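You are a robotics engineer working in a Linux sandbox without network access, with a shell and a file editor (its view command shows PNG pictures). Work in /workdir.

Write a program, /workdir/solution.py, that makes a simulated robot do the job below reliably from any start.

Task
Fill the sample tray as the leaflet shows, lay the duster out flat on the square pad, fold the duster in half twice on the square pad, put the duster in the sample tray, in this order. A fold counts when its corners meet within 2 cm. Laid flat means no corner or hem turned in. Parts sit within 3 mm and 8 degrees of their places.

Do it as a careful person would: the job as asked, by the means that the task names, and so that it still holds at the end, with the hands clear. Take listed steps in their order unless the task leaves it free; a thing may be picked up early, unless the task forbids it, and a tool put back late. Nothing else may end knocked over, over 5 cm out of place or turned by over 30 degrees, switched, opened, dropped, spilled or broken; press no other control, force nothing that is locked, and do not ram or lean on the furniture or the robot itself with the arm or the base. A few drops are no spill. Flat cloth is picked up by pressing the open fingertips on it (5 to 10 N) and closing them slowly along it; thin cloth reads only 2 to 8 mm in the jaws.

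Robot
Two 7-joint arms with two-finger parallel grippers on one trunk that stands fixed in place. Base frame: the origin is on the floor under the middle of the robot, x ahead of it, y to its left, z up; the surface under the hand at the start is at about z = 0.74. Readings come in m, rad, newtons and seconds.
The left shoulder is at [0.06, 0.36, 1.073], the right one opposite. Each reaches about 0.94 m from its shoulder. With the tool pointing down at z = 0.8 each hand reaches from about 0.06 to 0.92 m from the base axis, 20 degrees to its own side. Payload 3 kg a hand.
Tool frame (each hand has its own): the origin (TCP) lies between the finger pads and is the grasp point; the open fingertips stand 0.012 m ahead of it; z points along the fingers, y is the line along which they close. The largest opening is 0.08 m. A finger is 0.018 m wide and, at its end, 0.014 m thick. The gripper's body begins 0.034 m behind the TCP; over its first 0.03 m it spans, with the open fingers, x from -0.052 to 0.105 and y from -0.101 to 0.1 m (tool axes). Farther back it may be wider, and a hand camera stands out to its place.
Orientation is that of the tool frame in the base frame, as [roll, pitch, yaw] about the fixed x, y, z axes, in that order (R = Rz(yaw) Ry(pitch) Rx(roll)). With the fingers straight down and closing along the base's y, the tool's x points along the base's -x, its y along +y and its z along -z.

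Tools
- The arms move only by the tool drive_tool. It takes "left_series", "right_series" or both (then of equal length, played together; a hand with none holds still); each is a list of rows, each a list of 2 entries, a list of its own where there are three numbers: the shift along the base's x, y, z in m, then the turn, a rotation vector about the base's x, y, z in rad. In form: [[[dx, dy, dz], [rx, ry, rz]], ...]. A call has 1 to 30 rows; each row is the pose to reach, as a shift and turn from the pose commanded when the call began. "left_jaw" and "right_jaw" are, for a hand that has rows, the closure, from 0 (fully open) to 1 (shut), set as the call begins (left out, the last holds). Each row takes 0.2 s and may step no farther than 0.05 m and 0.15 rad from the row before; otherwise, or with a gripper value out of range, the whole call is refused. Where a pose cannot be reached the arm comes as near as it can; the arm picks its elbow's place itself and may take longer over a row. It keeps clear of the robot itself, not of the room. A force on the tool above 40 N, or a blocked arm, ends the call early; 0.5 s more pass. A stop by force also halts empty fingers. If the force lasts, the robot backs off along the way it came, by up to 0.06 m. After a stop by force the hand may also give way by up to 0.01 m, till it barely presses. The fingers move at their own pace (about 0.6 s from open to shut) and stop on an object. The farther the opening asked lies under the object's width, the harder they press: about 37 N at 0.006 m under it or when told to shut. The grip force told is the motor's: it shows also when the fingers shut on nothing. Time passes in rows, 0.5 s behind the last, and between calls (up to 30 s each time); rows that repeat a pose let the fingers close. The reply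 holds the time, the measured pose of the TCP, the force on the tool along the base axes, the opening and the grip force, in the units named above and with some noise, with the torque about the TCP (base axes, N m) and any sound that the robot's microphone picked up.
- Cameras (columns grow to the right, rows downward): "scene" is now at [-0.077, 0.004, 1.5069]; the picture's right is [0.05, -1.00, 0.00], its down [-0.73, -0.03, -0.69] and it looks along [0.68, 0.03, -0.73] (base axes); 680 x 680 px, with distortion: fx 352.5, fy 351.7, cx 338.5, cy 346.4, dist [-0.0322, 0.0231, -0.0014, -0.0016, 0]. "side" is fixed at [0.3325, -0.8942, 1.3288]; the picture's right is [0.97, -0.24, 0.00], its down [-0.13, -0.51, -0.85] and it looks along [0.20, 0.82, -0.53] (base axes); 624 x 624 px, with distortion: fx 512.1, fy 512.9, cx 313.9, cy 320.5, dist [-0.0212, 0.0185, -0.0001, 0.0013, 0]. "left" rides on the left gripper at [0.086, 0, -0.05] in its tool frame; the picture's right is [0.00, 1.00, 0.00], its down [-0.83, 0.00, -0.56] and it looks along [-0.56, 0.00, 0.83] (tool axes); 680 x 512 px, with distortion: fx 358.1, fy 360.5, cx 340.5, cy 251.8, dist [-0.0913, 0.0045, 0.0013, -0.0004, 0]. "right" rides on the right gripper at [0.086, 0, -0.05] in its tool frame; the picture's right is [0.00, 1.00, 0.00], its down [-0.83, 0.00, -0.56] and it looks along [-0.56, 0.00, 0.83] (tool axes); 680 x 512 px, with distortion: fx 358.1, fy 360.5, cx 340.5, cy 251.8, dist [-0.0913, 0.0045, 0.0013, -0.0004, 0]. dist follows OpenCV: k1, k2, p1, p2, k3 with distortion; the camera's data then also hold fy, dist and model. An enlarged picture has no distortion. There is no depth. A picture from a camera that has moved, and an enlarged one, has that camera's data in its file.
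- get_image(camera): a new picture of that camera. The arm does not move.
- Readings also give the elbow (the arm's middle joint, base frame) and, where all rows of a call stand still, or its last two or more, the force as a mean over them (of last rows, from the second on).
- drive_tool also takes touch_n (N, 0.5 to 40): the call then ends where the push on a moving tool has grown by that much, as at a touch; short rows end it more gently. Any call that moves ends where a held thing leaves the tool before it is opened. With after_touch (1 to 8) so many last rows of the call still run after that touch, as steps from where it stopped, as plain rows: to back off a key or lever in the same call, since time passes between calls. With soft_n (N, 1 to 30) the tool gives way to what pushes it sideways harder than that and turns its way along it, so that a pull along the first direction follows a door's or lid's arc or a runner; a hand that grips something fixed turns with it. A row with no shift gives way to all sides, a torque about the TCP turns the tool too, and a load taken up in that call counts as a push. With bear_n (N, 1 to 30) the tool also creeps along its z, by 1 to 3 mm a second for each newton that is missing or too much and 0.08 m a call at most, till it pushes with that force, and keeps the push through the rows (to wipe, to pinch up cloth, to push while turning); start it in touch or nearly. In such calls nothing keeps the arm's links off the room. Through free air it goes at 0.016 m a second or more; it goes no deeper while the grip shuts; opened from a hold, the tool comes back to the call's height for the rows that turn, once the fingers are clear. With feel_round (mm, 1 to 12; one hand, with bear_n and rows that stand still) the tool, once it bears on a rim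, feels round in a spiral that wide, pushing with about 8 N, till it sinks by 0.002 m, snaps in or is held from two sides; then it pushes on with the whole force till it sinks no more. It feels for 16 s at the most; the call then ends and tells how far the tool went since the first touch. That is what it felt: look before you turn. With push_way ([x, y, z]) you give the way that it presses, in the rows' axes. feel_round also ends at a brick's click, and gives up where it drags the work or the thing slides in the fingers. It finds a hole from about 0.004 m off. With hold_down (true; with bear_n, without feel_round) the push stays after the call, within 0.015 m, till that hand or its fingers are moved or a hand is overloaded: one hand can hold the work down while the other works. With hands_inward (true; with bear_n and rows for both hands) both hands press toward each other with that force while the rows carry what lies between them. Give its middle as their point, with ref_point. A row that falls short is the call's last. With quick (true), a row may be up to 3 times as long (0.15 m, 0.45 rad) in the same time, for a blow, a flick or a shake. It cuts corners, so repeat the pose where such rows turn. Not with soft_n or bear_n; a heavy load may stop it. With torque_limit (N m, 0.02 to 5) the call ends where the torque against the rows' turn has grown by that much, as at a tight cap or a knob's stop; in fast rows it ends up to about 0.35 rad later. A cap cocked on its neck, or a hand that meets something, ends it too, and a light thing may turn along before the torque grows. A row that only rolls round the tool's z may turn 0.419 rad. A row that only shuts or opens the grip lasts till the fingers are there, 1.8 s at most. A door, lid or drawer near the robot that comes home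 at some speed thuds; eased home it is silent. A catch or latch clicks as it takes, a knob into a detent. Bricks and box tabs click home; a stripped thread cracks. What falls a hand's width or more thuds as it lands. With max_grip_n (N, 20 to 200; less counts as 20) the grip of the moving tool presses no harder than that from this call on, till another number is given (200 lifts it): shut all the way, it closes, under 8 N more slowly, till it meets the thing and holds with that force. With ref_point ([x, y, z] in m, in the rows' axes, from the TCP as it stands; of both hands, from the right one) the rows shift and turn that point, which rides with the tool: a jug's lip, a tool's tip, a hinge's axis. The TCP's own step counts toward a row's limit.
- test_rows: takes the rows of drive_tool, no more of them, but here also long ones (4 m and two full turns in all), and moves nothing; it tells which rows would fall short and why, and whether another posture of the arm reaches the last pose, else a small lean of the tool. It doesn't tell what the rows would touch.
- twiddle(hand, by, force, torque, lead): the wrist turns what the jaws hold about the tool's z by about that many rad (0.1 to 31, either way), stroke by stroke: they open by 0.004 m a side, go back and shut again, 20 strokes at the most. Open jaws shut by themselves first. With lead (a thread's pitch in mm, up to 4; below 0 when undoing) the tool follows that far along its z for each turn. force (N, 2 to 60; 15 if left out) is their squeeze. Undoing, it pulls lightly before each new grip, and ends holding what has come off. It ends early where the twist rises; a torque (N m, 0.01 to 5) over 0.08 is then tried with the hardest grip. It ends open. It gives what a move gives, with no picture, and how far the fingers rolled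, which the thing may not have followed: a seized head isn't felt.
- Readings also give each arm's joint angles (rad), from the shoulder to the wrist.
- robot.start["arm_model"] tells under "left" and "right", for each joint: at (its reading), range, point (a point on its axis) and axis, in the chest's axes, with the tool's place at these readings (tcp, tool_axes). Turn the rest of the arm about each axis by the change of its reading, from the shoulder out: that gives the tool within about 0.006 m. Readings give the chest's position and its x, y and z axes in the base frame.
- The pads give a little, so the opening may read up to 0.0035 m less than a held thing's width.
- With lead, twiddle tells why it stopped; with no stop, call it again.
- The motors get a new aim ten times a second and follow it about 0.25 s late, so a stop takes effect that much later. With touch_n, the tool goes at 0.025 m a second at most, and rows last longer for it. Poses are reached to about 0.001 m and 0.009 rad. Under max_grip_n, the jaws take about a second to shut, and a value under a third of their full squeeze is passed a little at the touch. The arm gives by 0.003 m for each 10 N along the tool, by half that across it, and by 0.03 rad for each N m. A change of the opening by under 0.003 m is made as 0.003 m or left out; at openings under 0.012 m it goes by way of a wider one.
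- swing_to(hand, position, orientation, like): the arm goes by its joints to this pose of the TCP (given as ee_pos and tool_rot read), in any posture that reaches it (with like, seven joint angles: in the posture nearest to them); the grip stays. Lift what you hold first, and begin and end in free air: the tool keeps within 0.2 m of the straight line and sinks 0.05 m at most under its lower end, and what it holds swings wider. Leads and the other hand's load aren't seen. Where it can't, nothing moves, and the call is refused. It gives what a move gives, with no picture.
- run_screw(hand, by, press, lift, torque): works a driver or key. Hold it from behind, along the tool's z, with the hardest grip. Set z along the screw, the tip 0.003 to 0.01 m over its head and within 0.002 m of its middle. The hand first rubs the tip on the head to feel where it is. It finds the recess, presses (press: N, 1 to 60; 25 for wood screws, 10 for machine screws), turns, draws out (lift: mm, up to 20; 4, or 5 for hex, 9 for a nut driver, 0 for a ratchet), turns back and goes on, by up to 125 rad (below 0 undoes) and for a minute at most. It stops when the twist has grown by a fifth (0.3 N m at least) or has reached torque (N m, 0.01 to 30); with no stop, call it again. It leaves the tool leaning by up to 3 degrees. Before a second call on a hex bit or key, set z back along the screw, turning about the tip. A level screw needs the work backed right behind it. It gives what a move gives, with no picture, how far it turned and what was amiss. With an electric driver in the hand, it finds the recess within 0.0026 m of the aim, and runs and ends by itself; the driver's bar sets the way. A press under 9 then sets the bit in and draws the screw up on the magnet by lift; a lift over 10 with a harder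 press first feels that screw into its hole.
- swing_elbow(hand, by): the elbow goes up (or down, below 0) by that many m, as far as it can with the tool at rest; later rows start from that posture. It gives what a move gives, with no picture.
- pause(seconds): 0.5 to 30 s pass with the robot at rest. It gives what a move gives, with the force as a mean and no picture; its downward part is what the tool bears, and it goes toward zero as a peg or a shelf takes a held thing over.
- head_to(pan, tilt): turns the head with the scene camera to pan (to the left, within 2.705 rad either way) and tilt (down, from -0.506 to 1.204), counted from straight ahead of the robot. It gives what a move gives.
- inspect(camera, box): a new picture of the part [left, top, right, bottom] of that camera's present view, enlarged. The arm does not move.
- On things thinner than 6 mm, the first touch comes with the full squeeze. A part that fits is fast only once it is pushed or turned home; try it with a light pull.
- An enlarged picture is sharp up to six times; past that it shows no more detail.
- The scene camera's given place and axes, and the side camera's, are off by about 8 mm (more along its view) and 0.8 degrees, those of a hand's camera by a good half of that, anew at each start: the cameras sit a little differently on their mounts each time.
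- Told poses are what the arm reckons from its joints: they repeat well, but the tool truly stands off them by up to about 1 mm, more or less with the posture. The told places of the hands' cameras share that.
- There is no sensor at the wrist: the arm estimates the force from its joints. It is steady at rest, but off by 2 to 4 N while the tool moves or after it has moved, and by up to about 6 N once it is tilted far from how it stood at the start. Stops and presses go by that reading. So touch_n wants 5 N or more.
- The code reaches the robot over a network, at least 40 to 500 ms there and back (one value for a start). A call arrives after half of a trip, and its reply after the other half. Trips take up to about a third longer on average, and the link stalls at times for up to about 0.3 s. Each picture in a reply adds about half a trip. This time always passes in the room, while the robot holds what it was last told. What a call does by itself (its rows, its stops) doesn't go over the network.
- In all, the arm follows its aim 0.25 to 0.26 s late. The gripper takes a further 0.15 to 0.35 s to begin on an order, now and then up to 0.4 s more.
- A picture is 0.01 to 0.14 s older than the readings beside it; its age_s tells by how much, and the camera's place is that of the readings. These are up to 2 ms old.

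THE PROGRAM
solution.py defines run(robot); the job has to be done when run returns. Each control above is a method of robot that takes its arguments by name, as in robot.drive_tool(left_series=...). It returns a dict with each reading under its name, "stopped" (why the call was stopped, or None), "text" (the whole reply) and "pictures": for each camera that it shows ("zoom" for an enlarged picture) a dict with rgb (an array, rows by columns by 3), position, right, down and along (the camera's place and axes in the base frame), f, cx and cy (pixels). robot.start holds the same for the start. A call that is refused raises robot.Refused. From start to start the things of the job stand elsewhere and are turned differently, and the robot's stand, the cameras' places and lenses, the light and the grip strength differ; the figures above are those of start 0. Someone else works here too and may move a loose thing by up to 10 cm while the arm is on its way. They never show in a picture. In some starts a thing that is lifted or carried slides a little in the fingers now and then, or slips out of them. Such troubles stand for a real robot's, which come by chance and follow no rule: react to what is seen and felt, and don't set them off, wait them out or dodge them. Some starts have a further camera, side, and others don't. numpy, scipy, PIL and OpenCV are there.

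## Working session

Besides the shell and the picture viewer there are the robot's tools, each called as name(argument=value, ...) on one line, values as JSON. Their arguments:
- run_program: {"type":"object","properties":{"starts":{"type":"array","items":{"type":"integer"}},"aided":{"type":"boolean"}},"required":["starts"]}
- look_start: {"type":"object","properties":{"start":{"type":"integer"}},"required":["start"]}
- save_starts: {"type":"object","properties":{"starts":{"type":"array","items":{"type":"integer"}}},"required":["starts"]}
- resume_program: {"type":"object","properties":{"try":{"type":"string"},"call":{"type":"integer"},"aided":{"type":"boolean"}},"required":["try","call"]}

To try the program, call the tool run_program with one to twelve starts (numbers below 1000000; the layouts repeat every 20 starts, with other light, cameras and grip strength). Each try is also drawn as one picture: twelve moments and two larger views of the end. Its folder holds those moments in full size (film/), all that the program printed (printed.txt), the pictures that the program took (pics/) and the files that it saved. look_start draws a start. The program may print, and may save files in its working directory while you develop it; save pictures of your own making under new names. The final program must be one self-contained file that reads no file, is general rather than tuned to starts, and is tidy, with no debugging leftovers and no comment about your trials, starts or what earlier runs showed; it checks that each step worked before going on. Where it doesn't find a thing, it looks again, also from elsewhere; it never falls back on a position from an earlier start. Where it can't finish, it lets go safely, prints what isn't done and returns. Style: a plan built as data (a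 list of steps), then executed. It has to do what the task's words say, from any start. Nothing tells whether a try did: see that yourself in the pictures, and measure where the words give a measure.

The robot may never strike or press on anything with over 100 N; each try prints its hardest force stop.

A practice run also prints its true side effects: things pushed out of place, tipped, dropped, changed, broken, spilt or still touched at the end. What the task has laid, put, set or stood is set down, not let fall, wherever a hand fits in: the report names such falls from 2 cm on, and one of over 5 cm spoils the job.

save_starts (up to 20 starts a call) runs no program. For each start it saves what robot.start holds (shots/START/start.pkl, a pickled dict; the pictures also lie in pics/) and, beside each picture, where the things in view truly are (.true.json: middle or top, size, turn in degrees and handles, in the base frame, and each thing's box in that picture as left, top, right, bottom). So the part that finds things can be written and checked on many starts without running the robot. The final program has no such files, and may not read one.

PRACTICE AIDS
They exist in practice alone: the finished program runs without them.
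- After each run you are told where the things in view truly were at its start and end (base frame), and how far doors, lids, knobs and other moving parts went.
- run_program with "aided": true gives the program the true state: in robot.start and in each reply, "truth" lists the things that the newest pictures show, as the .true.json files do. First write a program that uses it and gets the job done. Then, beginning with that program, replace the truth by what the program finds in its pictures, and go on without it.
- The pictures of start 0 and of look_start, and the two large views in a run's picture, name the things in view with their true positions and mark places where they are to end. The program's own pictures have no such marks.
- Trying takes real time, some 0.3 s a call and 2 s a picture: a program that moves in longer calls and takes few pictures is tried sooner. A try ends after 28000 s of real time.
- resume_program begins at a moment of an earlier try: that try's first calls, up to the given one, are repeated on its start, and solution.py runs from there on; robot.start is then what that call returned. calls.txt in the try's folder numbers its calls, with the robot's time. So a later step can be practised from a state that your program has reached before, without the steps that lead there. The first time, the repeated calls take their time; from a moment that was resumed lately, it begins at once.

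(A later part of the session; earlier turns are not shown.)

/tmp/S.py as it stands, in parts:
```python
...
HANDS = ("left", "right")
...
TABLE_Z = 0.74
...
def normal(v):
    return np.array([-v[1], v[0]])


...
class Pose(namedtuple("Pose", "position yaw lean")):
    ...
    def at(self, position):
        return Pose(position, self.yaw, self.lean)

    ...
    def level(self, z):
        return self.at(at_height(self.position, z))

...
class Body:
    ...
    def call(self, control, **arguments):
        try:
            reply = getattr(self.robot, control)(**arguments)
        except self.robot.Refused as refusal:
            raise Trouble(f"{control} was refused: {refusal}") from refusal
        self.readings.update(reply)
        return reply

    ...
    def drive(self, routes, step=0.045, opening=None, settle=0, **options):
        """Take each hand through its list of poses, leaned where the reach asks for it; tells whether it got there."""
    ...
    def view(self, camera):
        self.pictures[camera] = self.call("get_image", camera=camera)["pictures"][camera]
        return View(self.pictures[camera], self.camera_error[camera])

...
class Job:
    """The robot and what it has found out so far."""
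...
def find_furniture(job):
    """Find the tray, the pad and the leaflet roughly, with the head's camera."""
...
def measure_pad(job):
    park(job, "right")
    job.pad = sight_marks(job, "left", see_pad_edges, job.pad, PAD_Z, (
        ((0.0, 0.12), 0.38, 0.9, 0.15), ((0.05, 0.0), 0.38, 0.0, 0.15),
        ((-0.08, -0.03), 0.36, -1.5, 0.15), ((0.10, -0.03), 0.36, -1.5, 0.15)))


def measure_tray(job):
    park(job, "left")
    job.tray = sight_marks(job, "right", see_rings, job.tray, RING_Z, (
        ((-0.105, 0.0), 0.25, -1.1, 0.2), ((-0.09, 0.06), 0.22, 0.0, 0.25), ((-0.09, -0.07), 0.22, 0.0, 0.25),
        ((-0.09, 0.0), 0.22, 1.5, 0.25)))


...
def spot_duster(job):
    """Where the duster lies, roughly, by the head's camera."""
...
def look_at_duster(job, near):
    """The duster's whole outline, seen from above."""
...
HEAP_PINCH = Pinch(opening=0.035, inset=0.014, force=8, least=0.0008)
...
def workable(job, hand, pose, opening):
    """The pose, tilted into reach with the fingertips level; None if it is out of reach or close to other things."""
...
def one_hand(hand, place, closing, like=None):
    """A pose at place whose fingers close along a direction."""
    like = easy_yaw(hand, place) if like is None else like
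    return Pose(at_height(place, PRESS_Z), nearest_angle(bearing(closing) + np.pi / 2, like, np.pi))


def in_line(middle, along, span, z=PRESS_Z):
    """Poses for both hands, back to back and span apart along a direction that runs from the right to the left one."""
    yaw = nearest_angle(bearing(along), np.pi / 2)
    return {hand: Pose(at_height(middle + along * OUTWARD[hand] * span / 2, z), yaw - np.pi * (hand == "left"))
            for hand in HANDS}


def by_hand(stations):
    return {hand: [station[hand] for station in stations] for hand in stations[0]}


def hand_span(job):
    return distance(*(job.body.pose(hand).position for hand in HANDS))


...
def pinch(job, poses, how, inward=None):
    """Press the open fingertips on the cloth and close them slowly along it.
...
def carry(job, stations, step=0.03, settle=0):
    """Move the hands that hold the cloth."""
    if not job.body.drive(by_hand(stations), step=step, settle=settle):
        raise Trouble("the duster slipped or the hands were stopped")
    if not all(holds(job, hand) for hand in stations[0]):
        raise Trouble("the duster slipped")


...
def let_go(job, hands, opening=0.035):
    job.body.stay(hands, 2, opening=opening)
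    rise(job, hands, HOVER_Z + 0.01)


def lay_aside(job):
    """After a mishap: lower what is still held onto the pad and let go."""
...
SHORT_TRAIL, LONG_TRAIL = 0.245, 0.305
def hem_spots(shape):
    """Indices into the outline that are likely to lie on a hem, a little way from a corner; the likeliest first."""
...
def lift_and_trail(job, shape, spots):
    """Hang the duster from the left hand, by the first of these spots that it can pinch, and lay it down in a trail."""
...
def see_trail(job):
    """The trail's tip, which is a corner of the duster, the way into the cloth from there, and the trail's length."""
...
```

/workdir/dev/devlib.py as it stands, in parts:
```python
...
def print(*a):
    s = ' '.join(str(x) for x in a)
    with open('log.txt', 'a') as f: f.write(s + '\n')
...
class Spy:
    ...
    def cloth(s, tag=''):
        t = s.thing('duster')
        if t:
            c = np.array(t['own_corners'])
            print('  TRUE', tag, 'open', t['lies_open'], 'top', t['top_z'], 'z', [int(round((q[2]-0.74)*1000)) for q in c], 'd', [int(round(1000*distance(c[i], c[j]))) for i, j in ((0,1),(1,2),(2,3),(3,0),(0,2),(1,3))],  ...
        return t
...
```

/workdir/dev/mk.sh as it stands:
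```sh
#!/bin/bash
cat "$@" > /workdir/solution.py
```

View /workdir/view/a.png

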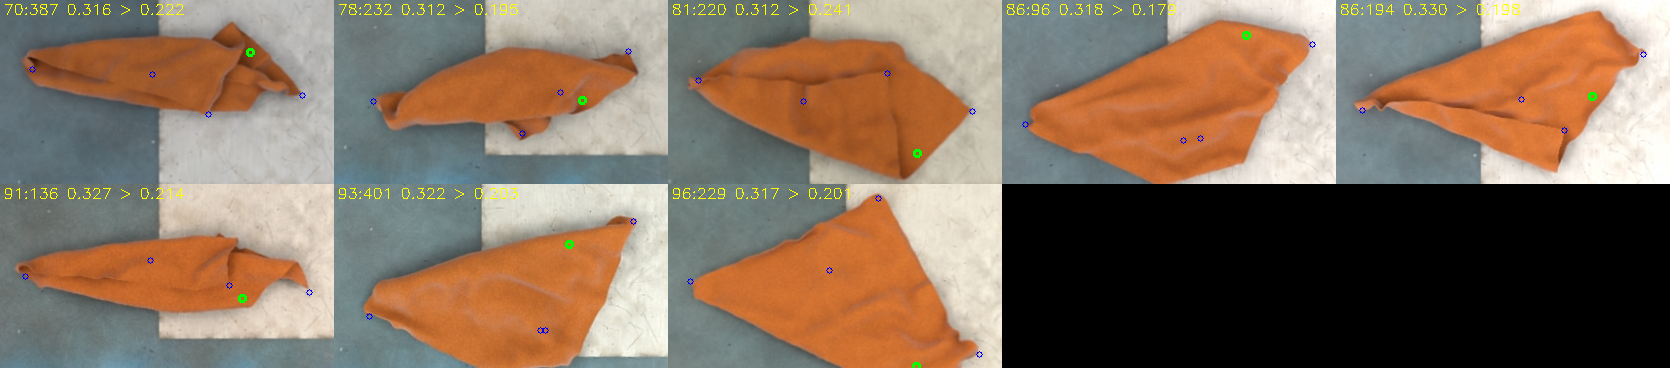

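```bash
cd /workdir/dev; cat > e16.py <<'E'
import random
R=random.SystemRandom()
def slack_round(job,shape,first):
    body=job.body
    spots=hem_spots(shape) if first else [c.index for c in sorted(shape.corners,key=lambda c:-c.clean)]+hem_spots(shape)
    for _ in range(4):
        lift_and_trail(job, shape, spots)
        tip, inward, length = see_trail(job)
        if length>SHORT_TRAIL: break
        let_go(job, ["left"]); shape = look_at_duster(job, tip + Y * length / 2)
        spots = np.argsort(np.linalg.norm(shape.points - tip, axis=1))
    poses = [one_hand("right", tip + inward * 0.018, closing, np.pi / 2) for closing in (normal(inward), X)]
    pose = next((pose for pose in poses if workable(job, "right", pose, HEAP_PINCH.opening)), poses[0])
    pinch(job, {"right": pose}, HEAP_PINCH)
    mid=np.array([np.clip(job.pad[0],.5,.58),job.pad[1]+.06]); at=lambda span,h,dx=0: in_line(mid+[dx,0],Y,span,TABLE_Z+h)
    carry(job, [{hand: body.pose(hand).level(TABLE_Z + 0.13) for hand in HANDS}, at(length-.035,.30)])
    body.drive(by_hand([at(.40,.30)]), step=0.005, touch_n=5); span=hand_span(job)-.008
    v=R.choice('ABC'); print('  NOTE round',v,round(span,3))
    carry(job,[at(span,.32)],settle=3); body.robot.cloth('taut')
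    carry(job,[at(.24,.32)],settle=3); body.robot.cloth('s24')
    carry(job,[at(.17,.32)],settle=3); body.robot.cloth('s17')
    body.call('drive_tool',quick=True,**{h+'_series':[[[0,0,d],[0,0,0]] for d in (.09,0,.09,0,.09,0,0,0,0,0)] for h in HANDS}); body.robot.cloth('bounced'); body.view('scene')
    r=span/2
    if v=='A': st=[at(.17,np.sqrt(r*r-.085**2)+.01)]+[at(2*r*np.cos(a),max(.03,r*np.sin(a)+.01)) for a in (.9,.7,.5,.3,.1)]
    if v=='B': st=[at(.17,.25,-.04)]+[at(2*r*np.cos(a),max(.03,r*np.sin(a)+.01),dx) for a,dx in ((.9,.02),(.7,.05),(.5,.07),(.3,.08),(.1,.08))]
    if v=='C': st=[at(.17,.06),at(span,.03)]
    carry(job,st,step=.045 if v=='C' else .03); body.robot.cloth('landed'); let_go(job,HANDS)
    return mid
@dev
def run(robot):
    global CAP; CAP=1000
    job=Job(robot); find_furniture(job); measure_tray(job); measure_pad(job); print('frames',job.tray,job.pad,job.leaflet,job.body.camera_error)
    near=spot_duster(job)
    for i in range(9):
        shape=look_at_duster(job,near)
        if time.time()-_T0>CAP-220: break
        try: near=slack_round(job,shape,i==0)
        except Trouble as t: print('Laying',t); lay_aside(job); near=job.pad[:2]
E
cd ..; dev/mk.sh src/*.py dev/devlib.py dev/e16.py; python -c "import solution"
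```

```text
(no output)
```

run_program(starts=[65,78,69,82,84,86,91,96], aided=true)

```text
start 65: the program ran to its end; ended at 263 s after 134 calls; force stops 4, the hardest at 40 N; side effects: st cloth is still touched; picture: runs/063_start65/film.png
truly, at the start (base frame, m): gold sample reflector middle [0.662, -0.368, 0.754], turned -24.0 degrees; white sample reflector middle [0.563, -0.459, 0.754], turned 171.0 degrees; silver sample reflector middle [0.473, -0.375, 0.754], turned 46.0 degrees; brown sample reflector middle [0.493, -0.476, 0.754], turned -20.0 degrees; black sample reflector middle [0.553, -0.37, 0.754], turned -75.0 degrees; blue sample lens middle [0.527, -0.556, 0.751], turned 13.0 degrees; pink sample lens middle [0.312, -0.359, 0.751], turned 172.0 degrees; red sample lens middle [0.409, -0.382, 0.751], turned -80.0 degrees; purple sample lens middle [0.414, -0.431, 0.751], turned 4.0 degrees; yellow sample lens middle [0.585, -0.535, 0.751], turned -35.0 degrees; green sample lens middle [0.732, -0.387, 0.751], turned -2.0 degrees; duster middle [0.439, 0.455, 0.754], its own corners [[0.385, 0.525, 0.741], [0.364, 0.448, 0.741], [0.515, 0.386, 0.741], [0.49, 0.529, 0.741]], 39% lying open; square pad top [0.45, 0.175, 0.742], turned -90.0 degrees; sample tray top [0.516, -0.16, 0.745], turned -90.0 degrees; sample tray middle [0.45, -0.16, 0.754], turned -90.0 degrees; sample tray leaflet middle [0.78, -0.095, 0.873], turned -102.0 degrees
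truly, at the end (base frame, m): gold sample reflector middle [0.662, -0.368, 0.754], turned -24.0 degrees; white sample reflector middle [0.563, -0.459, 0.754], turned 171.0 degrees; silver sample reflector middle [0.473, -0.375, 0.754], turned 46.0 degrees; brown sample reflector middle [0.493, -0.476, 0.754], turned -20.0 degrees; black sample reflector middle [0.553, -0.37, 0.754], turned -75.0 degrees; blue sample lens middle [0.527, -0.556, 0.751], turned 13.0 degrees; pink sample lens middle [0.312, -0.359, 0.751], turned 172.0 degrees; red sample lens middle [0.409, -0.382, 0.751], turned -80.0 degrees; purple sample lens middle [0.414, -0.431, 0.751], turned 4.0 degrees; yellow sample lens middle [0.585, -0.535, 0.751], turned -35.0 degrees; green sample lens middle [0.732, -0.387, 0.751], turned -2.0 degrees; duster middle [0.554, 0.239, 0.755], its own corners [[0.557, 0.245, 0.743], [0.58, 0.389, 0.758], [0.575, 0.209, 0.743], [0.582, 0.049, 0.768]], 35% lying open; square pad top [0.45, 0.175, 0.742], turned -90.0 degrees; sample tray top [0.516, -0.16, 0.745], turned -90.0 degrees; sample tray leaflet middle [0.78, -0.095, 0.873], turned -102.0 degrees; sample tray middle [0.45, -0.16, 0.754], turned -90.0 degrees
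EXC ^^^^^^^^^^^^^^
  File "solution.py", line 216, in call
    reply = getattr(self.robot, control)(**arguments)
  File "solution.py", line 1817, in g
    if time.time()-_T0>CAP: raise SystemError('real time cap')
                            ^^^^^^^^^^^^^^^^^^^^^^^^^^^^^^^^^^
SystemError: real time cap

start 78: the program ran to its end; ended at 269 s after 124 calls; force stops 0; side effects: st cloth is still touched; picture: runs/063_start78/film.png
truly, at the start (base frame, m): gold sample reflector middle [0.439, -0.37, 0.754], turned -171.0 degrees; white sample reflector middle [0.654, -0.461, 0.754], turned -2.0 degrees; silver sample reflector middle [0.748, -0.429, 0.754], turned 1.0 degrees; brown sample reflector middle [0.443, -0.453, 0.754], turned -119.0 degrees; black sample reflector middle [0.84, -0.473, 0.754], turned 156.0 degrees; blue sample lens middle [0.703, -0.335, 0.751], turned -85.0 degrees; pink sample lens middle [0.446, -0.524, 0.751], turned 167.0 degrees; red sample lens middle [0.695, -0.402, 0.751], turned -179.0 degrees; purple sample lens middle [0.586, -0.501, 0.751], turned -89.0 degrees; yellow sample lens middle [0.623, -0.348, 0.751], turned 114.0 degrees; green sample lens middle [0.761, -0.48, 0.751], turned 8.0 degrees; duster middle [0.561, 0.469, 0.754], its own corners [[0.496, 0.54, 0.741], [0.491, 0.46, 0.741], [0.647, 0.394, 0.742], [0.665, 0.535, 0.742]], 40% lying open; square pad top [0.6, 0.175, 0.742], turned -90.0 degrees; sample tray top [0.667, -0.16, 0.745], turned -90.0 degrees; sample tray middle [0.6, -0.16, 0.754], turned -90.0 degrees
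truly, at the end (base frame, m): gold sample reflector middle [0.439, -0.37, 0.754], turned -171.0 degrees; white sample reflector middle [0.654, -0.461, 0.754], turned -2.0 degrees; silver sample reflector middle [0.748, -0.429, 0.754], turned 1.0 degrees; brown sample reflector middle [0.443, -0.453, 0.754], turned -119.0 degrees; black sample reflector middle [0.84, -0.473, 0.754], turned 156.0 degrees; blue sample lens middle [0.703, -0.335, 0.751], turned -85.0 degrees; pink sample lens middle [0.446, -0.524, 0.751], turned 167.0 degrees; red sample lens middle [0.695, -0.402, 0.751], turned -179.0 degrees; purple sample lens middle [0.586, -0.501, 0.751], turned -89.0 degrees; yellow sample lens middle [0.623, -0.348, 0.751], turned 114.0 degrees; green sample lens middle [0.761, -0.48, 0.751], turned 8.0 degrees; duster middle [0.595, 0.268, 0.754], its own corners [[0.663, 0.327, 0.762], [0.589, 0.094, 0.769], [0.553, 0.234, 0.746], [0.543, 0.391, 0.745]], 29% lying open; square pad top [0.6, 0.175, 0.742], turned -90.0 degrees; sample tray top [0.667, -0.16, 0.745], turned -90.0 degrees; sample tray middle [0.6, -0.16, 0.754], turned -90.0 degrees; sample tray leaflet middle [0.92, -0.16, 0.873], turned -80.0 degrees
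EXC ^^^^^^^^^^^^^^
  File "solution.py", line 216, in call
    reply = getattr(self.robot, control)(**arguments)
  File "solution.py", line 1817, in g
    if time.time()-_T0>CAP: raise SystemError('real time cap')
                            ^^^^^^^^^^^^^^^^^^^^^^^^^^^^^^^^^^
SystemError: real time cap

start 69: the program ran to its end; ended at 254 s after 118 calls; force stops 0; side effects: none; picture: runs/063_start69/film.png
truly, at the start (base frame, m): gold sample reflector middle [0.403, -0.516, 0.754], turned 93.0 degrees; white sample reflector middle [0.588, -0.691, 0.754], turned 176.0 degrees; silver sample reflector middle [0.64, -0.62, 0.754], turned -170.0 degrees; brown sample reflector middle [0.352, -0.6, 0.754], turned -20.0 degrees; black sample reflector middle [0.592, -0.52, 0.754], turned -40.0 degrees; blue sample lens middle [0.444, -0.597, 0.751], turned -105.0 degrees; pink sample lens middle [0.464, -0.529, 0.751], turned -118.0 degrees; red sample lens middle [0.425, -0.712, 0.751], turned 39.0 degrees; purple sample lens middle [0.662, -0.501, 0.751], turned 139.0 degrees; yellow sample lens middle [0.525, -0.718, 0.751], turned -156.0 degrees; green sample lens middle [0.677, -0.557, 0.751], turned 18.0 degrees; duster middle [0.541, 0.327, 0.756], its own corners [[0.516, 0.395, 0.741], [0.475, 0.328, 0.742], [0.597, 0.248, 0.741], [0.651, 0.41, 0.745]], 37% lying open; square pad top [0.5, 0.025, 0.742], turned -90.0 degrees; sample tray top [0.567, -0.31, 0.745], turned -90.0 degrees; sample tray middle [0.5, -0.31, 0.754], turned -90.0 degrees
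truly, at the end (base frame, m): gold sample reflector middle [0.403, -0.516, 0.754], turned 93.0 degrees; white sample reflector middle [0.588, -0.691, 0.754], turned 176.0 degrees; silver sample reflector middle [0.64, -0.62, 0.754], turned -170.0 degrees; brown sample reflector middle [0.352, -0.6, 0.754], turned -20.0 degrees; black sample reflector middle [0.592, -0.52, 0.754], turned -40.0 degrees; blue sample lens middle [0.444, -0.597, 0.751], turned -105.0 degrees; pink sample lens middle [0.464, -0.529, 0.751], turned -118.0 degrees; red sample lens middle [0.425, -0.712, 0.751], turned 39.0 degrees; purple sample lens middle [0.662, -0.501, 0.751], turned 139.0 degrees; yellow sample lens middle [0.525, -0.718, 0.751], turned -156.0 degrees; green sample lens middle [0.677, -0.557, 0.751], turned 18.0 degrees; duster middle [0.565, 0.079, 0.748], its own corners [[0.599, 0.237, 0.741], [0.548, 0.033, 0.743], [0.606, -0.109, 0.746], [0.471, 0.085, 0.75]], 46% lying open; square pad top [0.5, 0.025, 0.742], turned -90.0 degrees; sample tray top [0.567, -0.31, 0.745], turned -90.0 degrees; folded blue t-shirt middle [0.548, 0.673, 0.769], turned -89.0 degrees; strap box middle [0.3, 0.755, 0.751], turned -95.0 degrees

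start 82: the program ran to its end; ended at 239 s after 112 calls; force stops 0; side effects: none; picture: runs/063_start82/film.png
truly, at the start (base frame, m): gold sample reflector middle [0.539, -0.476, 0.754], turned -6.0 degrees; white sample reflector middle [0.646, -0.527, 0.754], turned 93.0 degrees; silver sample reflector middle [0.682, -0.46, 0.754], turned 156.0 degrees; brown sample reflector middle [0.566, -0.406, 0.754], turned 7.0 degrees; black sample reflector middle [0.762, -0.51, 0.754], turned 175.0 degrees; blue sample lens middle [0.435, -0.469, 0.751], turned 5.0 degrees; pink sample lens middle [0.504, -0.555, 0.751], turned -31.0 degrees; red sample lens middle [0.651, -0.597, 0.751], turned 165.0 degrees; purple sample lens middle [0.754, -0.396, 0.751], turned -12.0 degrees; yellow sample lens middle [0.442, -0.559, 0.751], turned 164.0 degrees; green sample lens middle [0.702, -0.572, 0.751], turned 26.0 degrees; duster middle [0.624, 0.401, 0.755], its own corners [[0.551, 0.478, 0.741], [0.566, 0.385, 0.741], [0.704, 0.328, 0.742], [0.696, 0.498, 0.741]], 36% lying open; square pad top [0.55, 0.125, 0.742], turned -90.0 degrees; sample tray top [0.617, -0.21, 0.745], turned -90.0 degrees; sample tray middle [0.55, -0.21, 0.754], turned -90.0 degrees; sample tray leaflet middle [0.87, -0.14, 0.873], turned -81.0 degrees
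truly, at the end (base frame, m): gold sample reflector middle [0.539, -0.476, 0.754], turned -6.0 degrees; white sample reflector middle [0.646, -0.527, 0.754], turned 93.0 degrees; silver sample reflector middle [0.682, -0.46, 0.754], turned 156.0 degrees; brown sample reflector middle [0.566, -0.406, 0.754], turned 7.0 degrees; black sample reflector middle [0.762, -0.51, 0.754], turned 175.0 degrees; blue sample lens middle [0.435, -0.469, 0.751], turned 5.0 degrees; pink sample lens middle [0.504, -0.555, 0.751], turned -31.0 degrees; red sample lens middle [0.651, -0.597, 0.751], turned 165.0 degrees; purple sample lens middle [0.754, -0.396, 0.751], turned -12.0 degrees; yellow sample lens middle [0.442, -0.559, 0.751], turned 164.0 degrees; green sample lens middle [0.702, -0.572, 0.751], turned 26.0 degrees; duster middle [0.546, 0.14, 0.758], its own corners [[0.58, 0.141, 0.746], [0.553, 0.157, 0.778], [0.498, 0.189, 0.771], [0.54, 0.169, 0.743]], 19% lying open; square pad top [0.55, 0.125, 0.742], turned -90.0 degrees; sample tray top [0.617, -0.21, 0.745], turned -90.0 degrees; sample tray middle [0.55, -0.21, 0.754], turned -90.0 degrees; folded blue t-shirt middle [0.598, 0.773, 0.769], turned -89.0 degrees

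start 84: the program ran to its end; ended at 227 s after 107 calls; force stops 0; side effects: none; picture: runs/063_start84/film.png
truly, at the start (base frame, m): gold sample reflector middle [0.468, -0.597, 0.754], turned 18.0 degrees; white sample reflector middle [0.519, -0.444, 0.754], turned 56.0 degrees; silver sample reflector middle [0.601, -0.529, 0.754], turned -172.0 degrees; brown sample reflector middle [0.811, -0.596, 0.754], turned -89.0 degrees; black sample reflector middle [0.678, -0.451, 0.754], turned 96.0 degrees; blue sample lens middle [0.601, -0.454, 0.751], turned -30.0 degrees; pink sample lens middle [0.587, -0.636, 0.751], turned -44.0 degrees; red sample lens middle [0.666, -0.517, 0.751], turned -114.0 degrees; purple sample lens middle [0.804, -0.455, 0.751], turned -56.0 degrees; yellow sample lens middle [0.758, -0.506, 0.751], turned -74.0 degrees; green sample lens middle [0.744, -0.442, 0.751], turned 13.0 degrees; duster middle [0.691, 0.379, 0.756], its own corners [[0.671, 0.45, 0.741], [0.63, 0.378, 0.741], [0.721, 0.273, 0.741], [0.817, 0.391, 0.741]], 30% lying open; square pad top [0.6, 0.075, 0.742], turned -90.0 degrees; sample tray top [0.667, -0.26, 0.745], turned -90.0 degrees
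truly, at the end (base frame, m): gold sample reflector middle [0.468, -0.597, 0.754], turned 18.0 degrees; white sample reflector middle [0.519, -0.444, 0.754], turned 56.0 degrees; silver sample reflector middle [0.601, -0.529, 0.754], turned -172.0 degrees; brown sample reflector middle [0.811, -0.596, 0.754], turned -89.0 degrees; black sample reflector middle [0.678, -0.451, 0.754], turned 96.0 degrees; blue sample lens middle [0.601, -0.454, 0.751], turned -30.0 degrees; pink sample lens middle [0.587, -0.636, 0.751], turned -44.0 degrees; red sample lens middle [0.666, -0.517, 0.751], turned -114.0 degrees; purple sample lens middle [0.804, -0.455, 0.751], turned -56.0 degrees; yellow sample lens middle [0.758, -0.506, 0.751], turned -74.0 degrees; green sample lens middle [0.744, -0.442, 0.751], turned 13.0 degrees; duster middle [0.58, 0.127, 0.751], its own corners [[0.517, 0.088, 0.743], [0.556, 0.281, 0.752], [0.546, 0.141, 0.743], [0.572, -0.05, 0.743]], 41% lying open; square pad top [0.6, 0.075, 0.742], turned -90.0 degrees; sample tray top [0.667, -0.26, 0.745], turned -90.0 degrees

start 86: the program ran to its end; ended at 297 s after 121 calls; force stops 1, the hardest at 40 N; side effects: st cloth is still touched; picture: runs/063_start86/film.png
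truly, at the start (base frame, m): gold sample reflector middle [0.518, -0.546, 0.754], turned -168.0 degrees; white sample reflector middle [0.451, -0.338, 0.754], turned -7.0 degrees; silver sample reflector middle [0.53, -0.448, 0.754], turned 41.0 degrees; brown sample reflector middle [0.664, -0.529, 0.754], turned 33.0 degrees; black sample reflector middle [0.694, -0.379, 0.754], turned -6.0 degrees; blue sample lens middle [0.427, -0.431, 0.751], turned -57.0 degrees; pink sample lens middle [0.532, -0.363, 0.751], turned -107.0 degrees; red sample lens middle [0.339, -0.449, 0.751], turned -4.0 degrees; purple sample lens middle [0.354, -0.385, 0.751], turned 97.0 degrees; yellow sample lens middle [0.389, -0.337, 0.751], turned -97.0 degrees; green sample lens middle [0.606, -0.384, 0.751], turned 66.0 degrees; duster middle [0.594, 0.476, 0.753], its own corners [[0.541, 0.539, 0.741], [0.518, 0.456, 0.742], [0.674, 0.396, 0.741], [0.636, 0.492, 0.748]], 39% lying open; square pad top [0.5, 0.175, 0.742], turned -90.0 degrees; sample tray top [0.567, -0.16, 0.745], turned -90.0 degrees; sample tray middle [0.5, -0.16, 0.754], turned -90.0 degrees; sample tray leaflet middle [0.856, -0.18, 0.873], turned -86.0 degrees
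truly, at the end (base frame, m): gold sample reflector middle [0.518, -0.546, 0.754], turned -168.0 degrees; white sample reflector middle [0.451, -0.338, 0.754], turned -7.0 degrees; silver sample reflector middle [0.53, -0.448, 0.754], turned 41.0 degrees; brown sample reflector middle [0.664, -0.529, 0.754], turned 33.0 degrees; black sample reflector middle [0.694, -0.379, 0.754], turned -6.0 degrees; blue sample lens middle [0.427, -0.431, 0.751], turned -57.0 degrees; pink sample lens middle [0.532, -0.363, 0.751], turned -107.0 degrees; red sample lens middle [0.339, -0.449, 0.751], turned -4.0 degrees; purple sample lens middle [0.354, -0.385, 0.751], turned 97.0 degrees; yellow sample lens middle [0.389, -0.337, 0.751], turned -97.0 degrees; green sample lens middle [0.606, -0.384, 0.751], turned 66.0 degrees; duster middle [0.5, 0.244, 0.955], its own corners [[0.525, 0.269, 0.862], [0.499, 0.325, 1.057], [0.482, 0.232, 0.86], [0.494, 0.131, 1.049]], 21% lying open; square pad top [0.5, 0.175, 0.742], turned -90.0 degrees; sample tray top [0.567, -0.16, 0.745], turned -90.0 degrees; sample tray middle [0.5, -0.16, 0.754], turned -90.0 degrees
EXC ^^^^^^^^^^^^^^
  File "solution.py", line 216, in call
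    reply = getattr(self.robot, control)(**arguments)
  File "solution.py", line 1817, in g
    if time.time()-_T0>CAP: raise SystemError('real time cap')
                            ^^^^^^^^^^^^^^^^^^^^^^^^^^^^^^^^^^
SystemError: real time cap

start 91: the program ran to its end; ended at 48 s after 20 calls; force stops 0; side effects: none; picture: runs/063_start91/film.png
truly, at the start (base frame, m): gold sample reflector middle [0.49, -0.545, 0.754], turned 99.0 degrees; white sample reflector middle [0.678, -0.72, 0.754], turned 157.0 degrees; silver sample reflector middle [0.561, -0.74, 0.754], turned 34.0 degrees; brown sample reflector middle [0.769, -0.7, 0.754], turned -94.0 degrees; black sample reflector middle [0.641, -0.634, 0.754], turned -49.0 degrees; blue sample lens middle [0.528, -0.605, 0.751], turned 145.0 degrees; pink sample lens middle [0.433, -0.588, 0.751], turned 96.0 degrees; red sample lens middle [0.449, -0.643, 0.751], turned 15.0 degrees; purple sample lens middle [0.622, -0.568, 0.751], turned 154.0 degrees; yellow sample lens middle [0.7, -0.64, 0.751], turned -108.0 degrees; green sample lens middle [0.455, -0.699, 0.751], turned -101.0 degrees; duster middle [0.574, 0.249, 0.753], its own corners [[0.523, 0.324, 0.741], [0.504, 0.244, 0.741], [0.651, 0.176, 0.741], [0.681, 0.311, 0.741]], 39% lying open; square pad top [0.6, -0.025, 0.742], turned -90.0 degrees; sample tray top [0.667, -0.36, 0.745], turned -90.0 degrees
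truly, at the end (base frame, m): gold sample reflector middle [0.49, -0.545, 0.754], turned 99.0 degrees; white sample reflector middle [0.678, -0.72, 0.754], turned 157.0 degrees; silver sample reflector middle [0.561, -0.74, 0.754], turned 34.0 degrees; brown sample reflector middle [0.769, -0.7, 0.754], turned -94.0 degrees; black sample reflector middle [0.641, -0.634, 0.754], turned -49.0 degrees; blue sample lens middle [0.528, -0.605, 0.751], turned 145.0 degrees; pink sample lens middle [0.433, -0.588, 0.751], turned 96.0 degrees; red sample lens middle [0.449, -0.643, 0.751], turned 15.0 degrees; purple sample lens middle [0.622, -0.568, 0.751], turned 154.0 degrees; yellow sample lens middle [0.7, -0.64, 0.751], turned -108.0 degrees; green sample lens middle [0.455, -0.699, 0.751], turned -101.0 degrees; duster middle [0.574, 0.249, 0.753], its own corners [[0.523, 0.324, 0.741], [0.504, 0.244, 0.741], [0.651, 0.176, 0.741], [0.681, 0.311, 0.741]], 39% lying open; square pad top [0.6, -0.025, 0.742], turned -90.0 degrees; sample tray top [0.667, -0.36, 0.745], turned -90.0 degrees; sample tray middle [0.6, -0.36, 0.754], turned -90.0 degrees
EXC , 0.15), ((0.10, -0.03), 0.36, -1.5, 0.15)))
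        ^^^^^^^^^^^^^^^^^^^^^^^^^^^^^^^^^^^^^^^^^^^^^^^^^^^^^^^^^^^^^^^^^^^^^^^
  File "solution.py", line 625, in sight_marks
    raise Trouble(f"the views of the {hand} camera do not agree")
<run_path>.Trouble: the views of the left camera do not agree

start 96: the program ran to its end; ended at 279 s after 121 calls; force stops 0; side effects: none; picture: runs/063_start96/film.png
truly, at the start (base frame, m): gold sample reflector middle [0.388, -0.466, 0.754], turned -158.0 degrees; white sample reflector middle [0.498, -0.457, 0.754], turned 97.0 degrees; silver sample reflector middle [0.441, -0.605, 0.754], turned 123.0 degrees; brown sample reflector middle [0.752, -0.435, 0.754], turned 164.0 degrees; black sample reflector middle [0.529, -0.636, 0.754], turned -19.0 degrees; blue sample lens middle [0.451, -0.515, 0.751], turned -108.0 degrees; pink sample lens middle [0.656, -0.464, 0.751], turned -37.0 degrees; red sample lens middle [0.618, -0.606, 0.751], turned -51.0 degrees; purple sample lens middle [0.554, -0.491, 0.751], turned -179.0 degrees; yellow sample lens middle [0.776, -0.488, 0.751], turned 3.0 degrees; green sample lens middle [0.79, -0.549, 0.751], turned -151.0 degrees; duster middle [0.636, 0.357, 0.753], its own corners [[0.561, 0.407, 0.741], [0.57, 0.332, 0.741], [0.725, 0.305, 0.741], [0.746, 0.436, 0.741]], 36% lying open; square pad top [0.55, 0.075, 0.742], turned -90.0 degrees; sample tray top [0.617, -0.26, 0.745], turned -90.0 degrees; sample tray middle [0.55, -0.26, 0.754], turned -90.0 degrees
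truly, at the end (base frame, m): gold sample reflector middle [0.388, -0.466, 0.754], turned -158.0 degrees; white sample reflector middle [0.498, -0.457, 0.754], turned 97.0 degrees; silver sample reflector middle [0.441, -0.605, 0.754], turned 123.0 degrees; brown sample reflector middle [0.752, -0.435, 0.754], turned 164.0 degrees; black sample reflector middle [0.529, -0.636, 0.754], turned -19.0 degrees; blue sample lens middle [0.451, -0.515, 0.751], turned -108.0 degrees; pink sample lens middle [0.656, -0.464, 0.751], turned -37.0 degrees; red sample lens middle [0.618, -0.606, 0.751], turned -51.0 degrees; purple sample lens middle [0.554, -0.491, 0.751], turned -179.0 degrees; yellow sample lens middle [0.776, -0.488, 0.751], turned 3.0 degrees; green sample lens middle [0.79, -0.549, 0.751], turned -151.0 degrees; duster middle [0.557, 0.118, 0.75], its own corners [[0.571, -0.068, 0.749], [0.576, 0.123, 0.743], [0.531, 0.302, 0.744], [0.601, 0.112, 0.747]], 34% lying open; square pad top [0.55, 0.075, 0.742], turned -90.0 degrees; sample tray top [0.617, -0.26, 0.745], turned -90.0 degrees
```

```bash
cd /workdir; ls; wc -l src/*.py; ls runs 2>/dev/null | tail -20; ls dev
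```

```text
dev
pics
runs
shots
solution.py
src
start0
view
  292 src/a_base.py
   77 src/b_see.py
  183 src/c_things.py
  122 src/d_survey.py
  353 src/e_parts.py
  189 src/f_shape.py
  391 src/g_cloth.py
  139 src/h_fold.py
   54 src/i_plan.py
 1800 total
062_start65
062_start69
062_start70
062_start78
062_start81
062_start82
062_start84
062_start86
062_start87
062_start91
062_start93
062_start96
063_start65
063_start69
063_start78
063_start82
063_start84
063_start86
063_start91
063_start96
bay.py
cal0.pkl
cal11.pkl
cal13.pkl
cal18.pkl
cal3.pkl
cal5.pkl
cal7.pkl
cal9.pkl
calL0.pkl
calL11.pkl
calL13.pkl
calL18.pkl
calL3.pkl
calL5.pkl
calL7.pkl
calL9.pkl
calR0.pkl
calR11.pkl
calR13.pkl
calR18.pkl
calR3.pkl
calR5.pkl
calR7.pkl
calR9.pkl
ctx.py
ctxlog.sh
devlib.py
e1.py
e10.py
e11.py
e12.py
e14.py
e15.py
e16.py
e2.py
e3.py
e4.py
e5.py
e6.py
e7.py
e8.py
e9.py
ed.py
ends.py
f1.py
f2.py
fd.py
fe.py
fe2.py
g_old.py
geo1.py
geo2.py
h_old.py
h_ridge.py
inhand.py
l.sh
last.sh
ld.py
lib0.py
lib1.py
looks.py
mk.sh
mont.py
moved.py
off.py
pickerr.py
pics.py
rel.py
rs.sh
seq.py
sheet.py
show.sh
src_0130
sum.sh
summ.py
t1.py
t10.py
t11.py
t2.py
t3.py
t4.py
t5.py
t6.py
t7.py
t8.py
t9.py
tr.py
tr2.py
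tr3.py
x.py
x13.py
x13b.py
xlib.py
zoomc.py
zs.py
```

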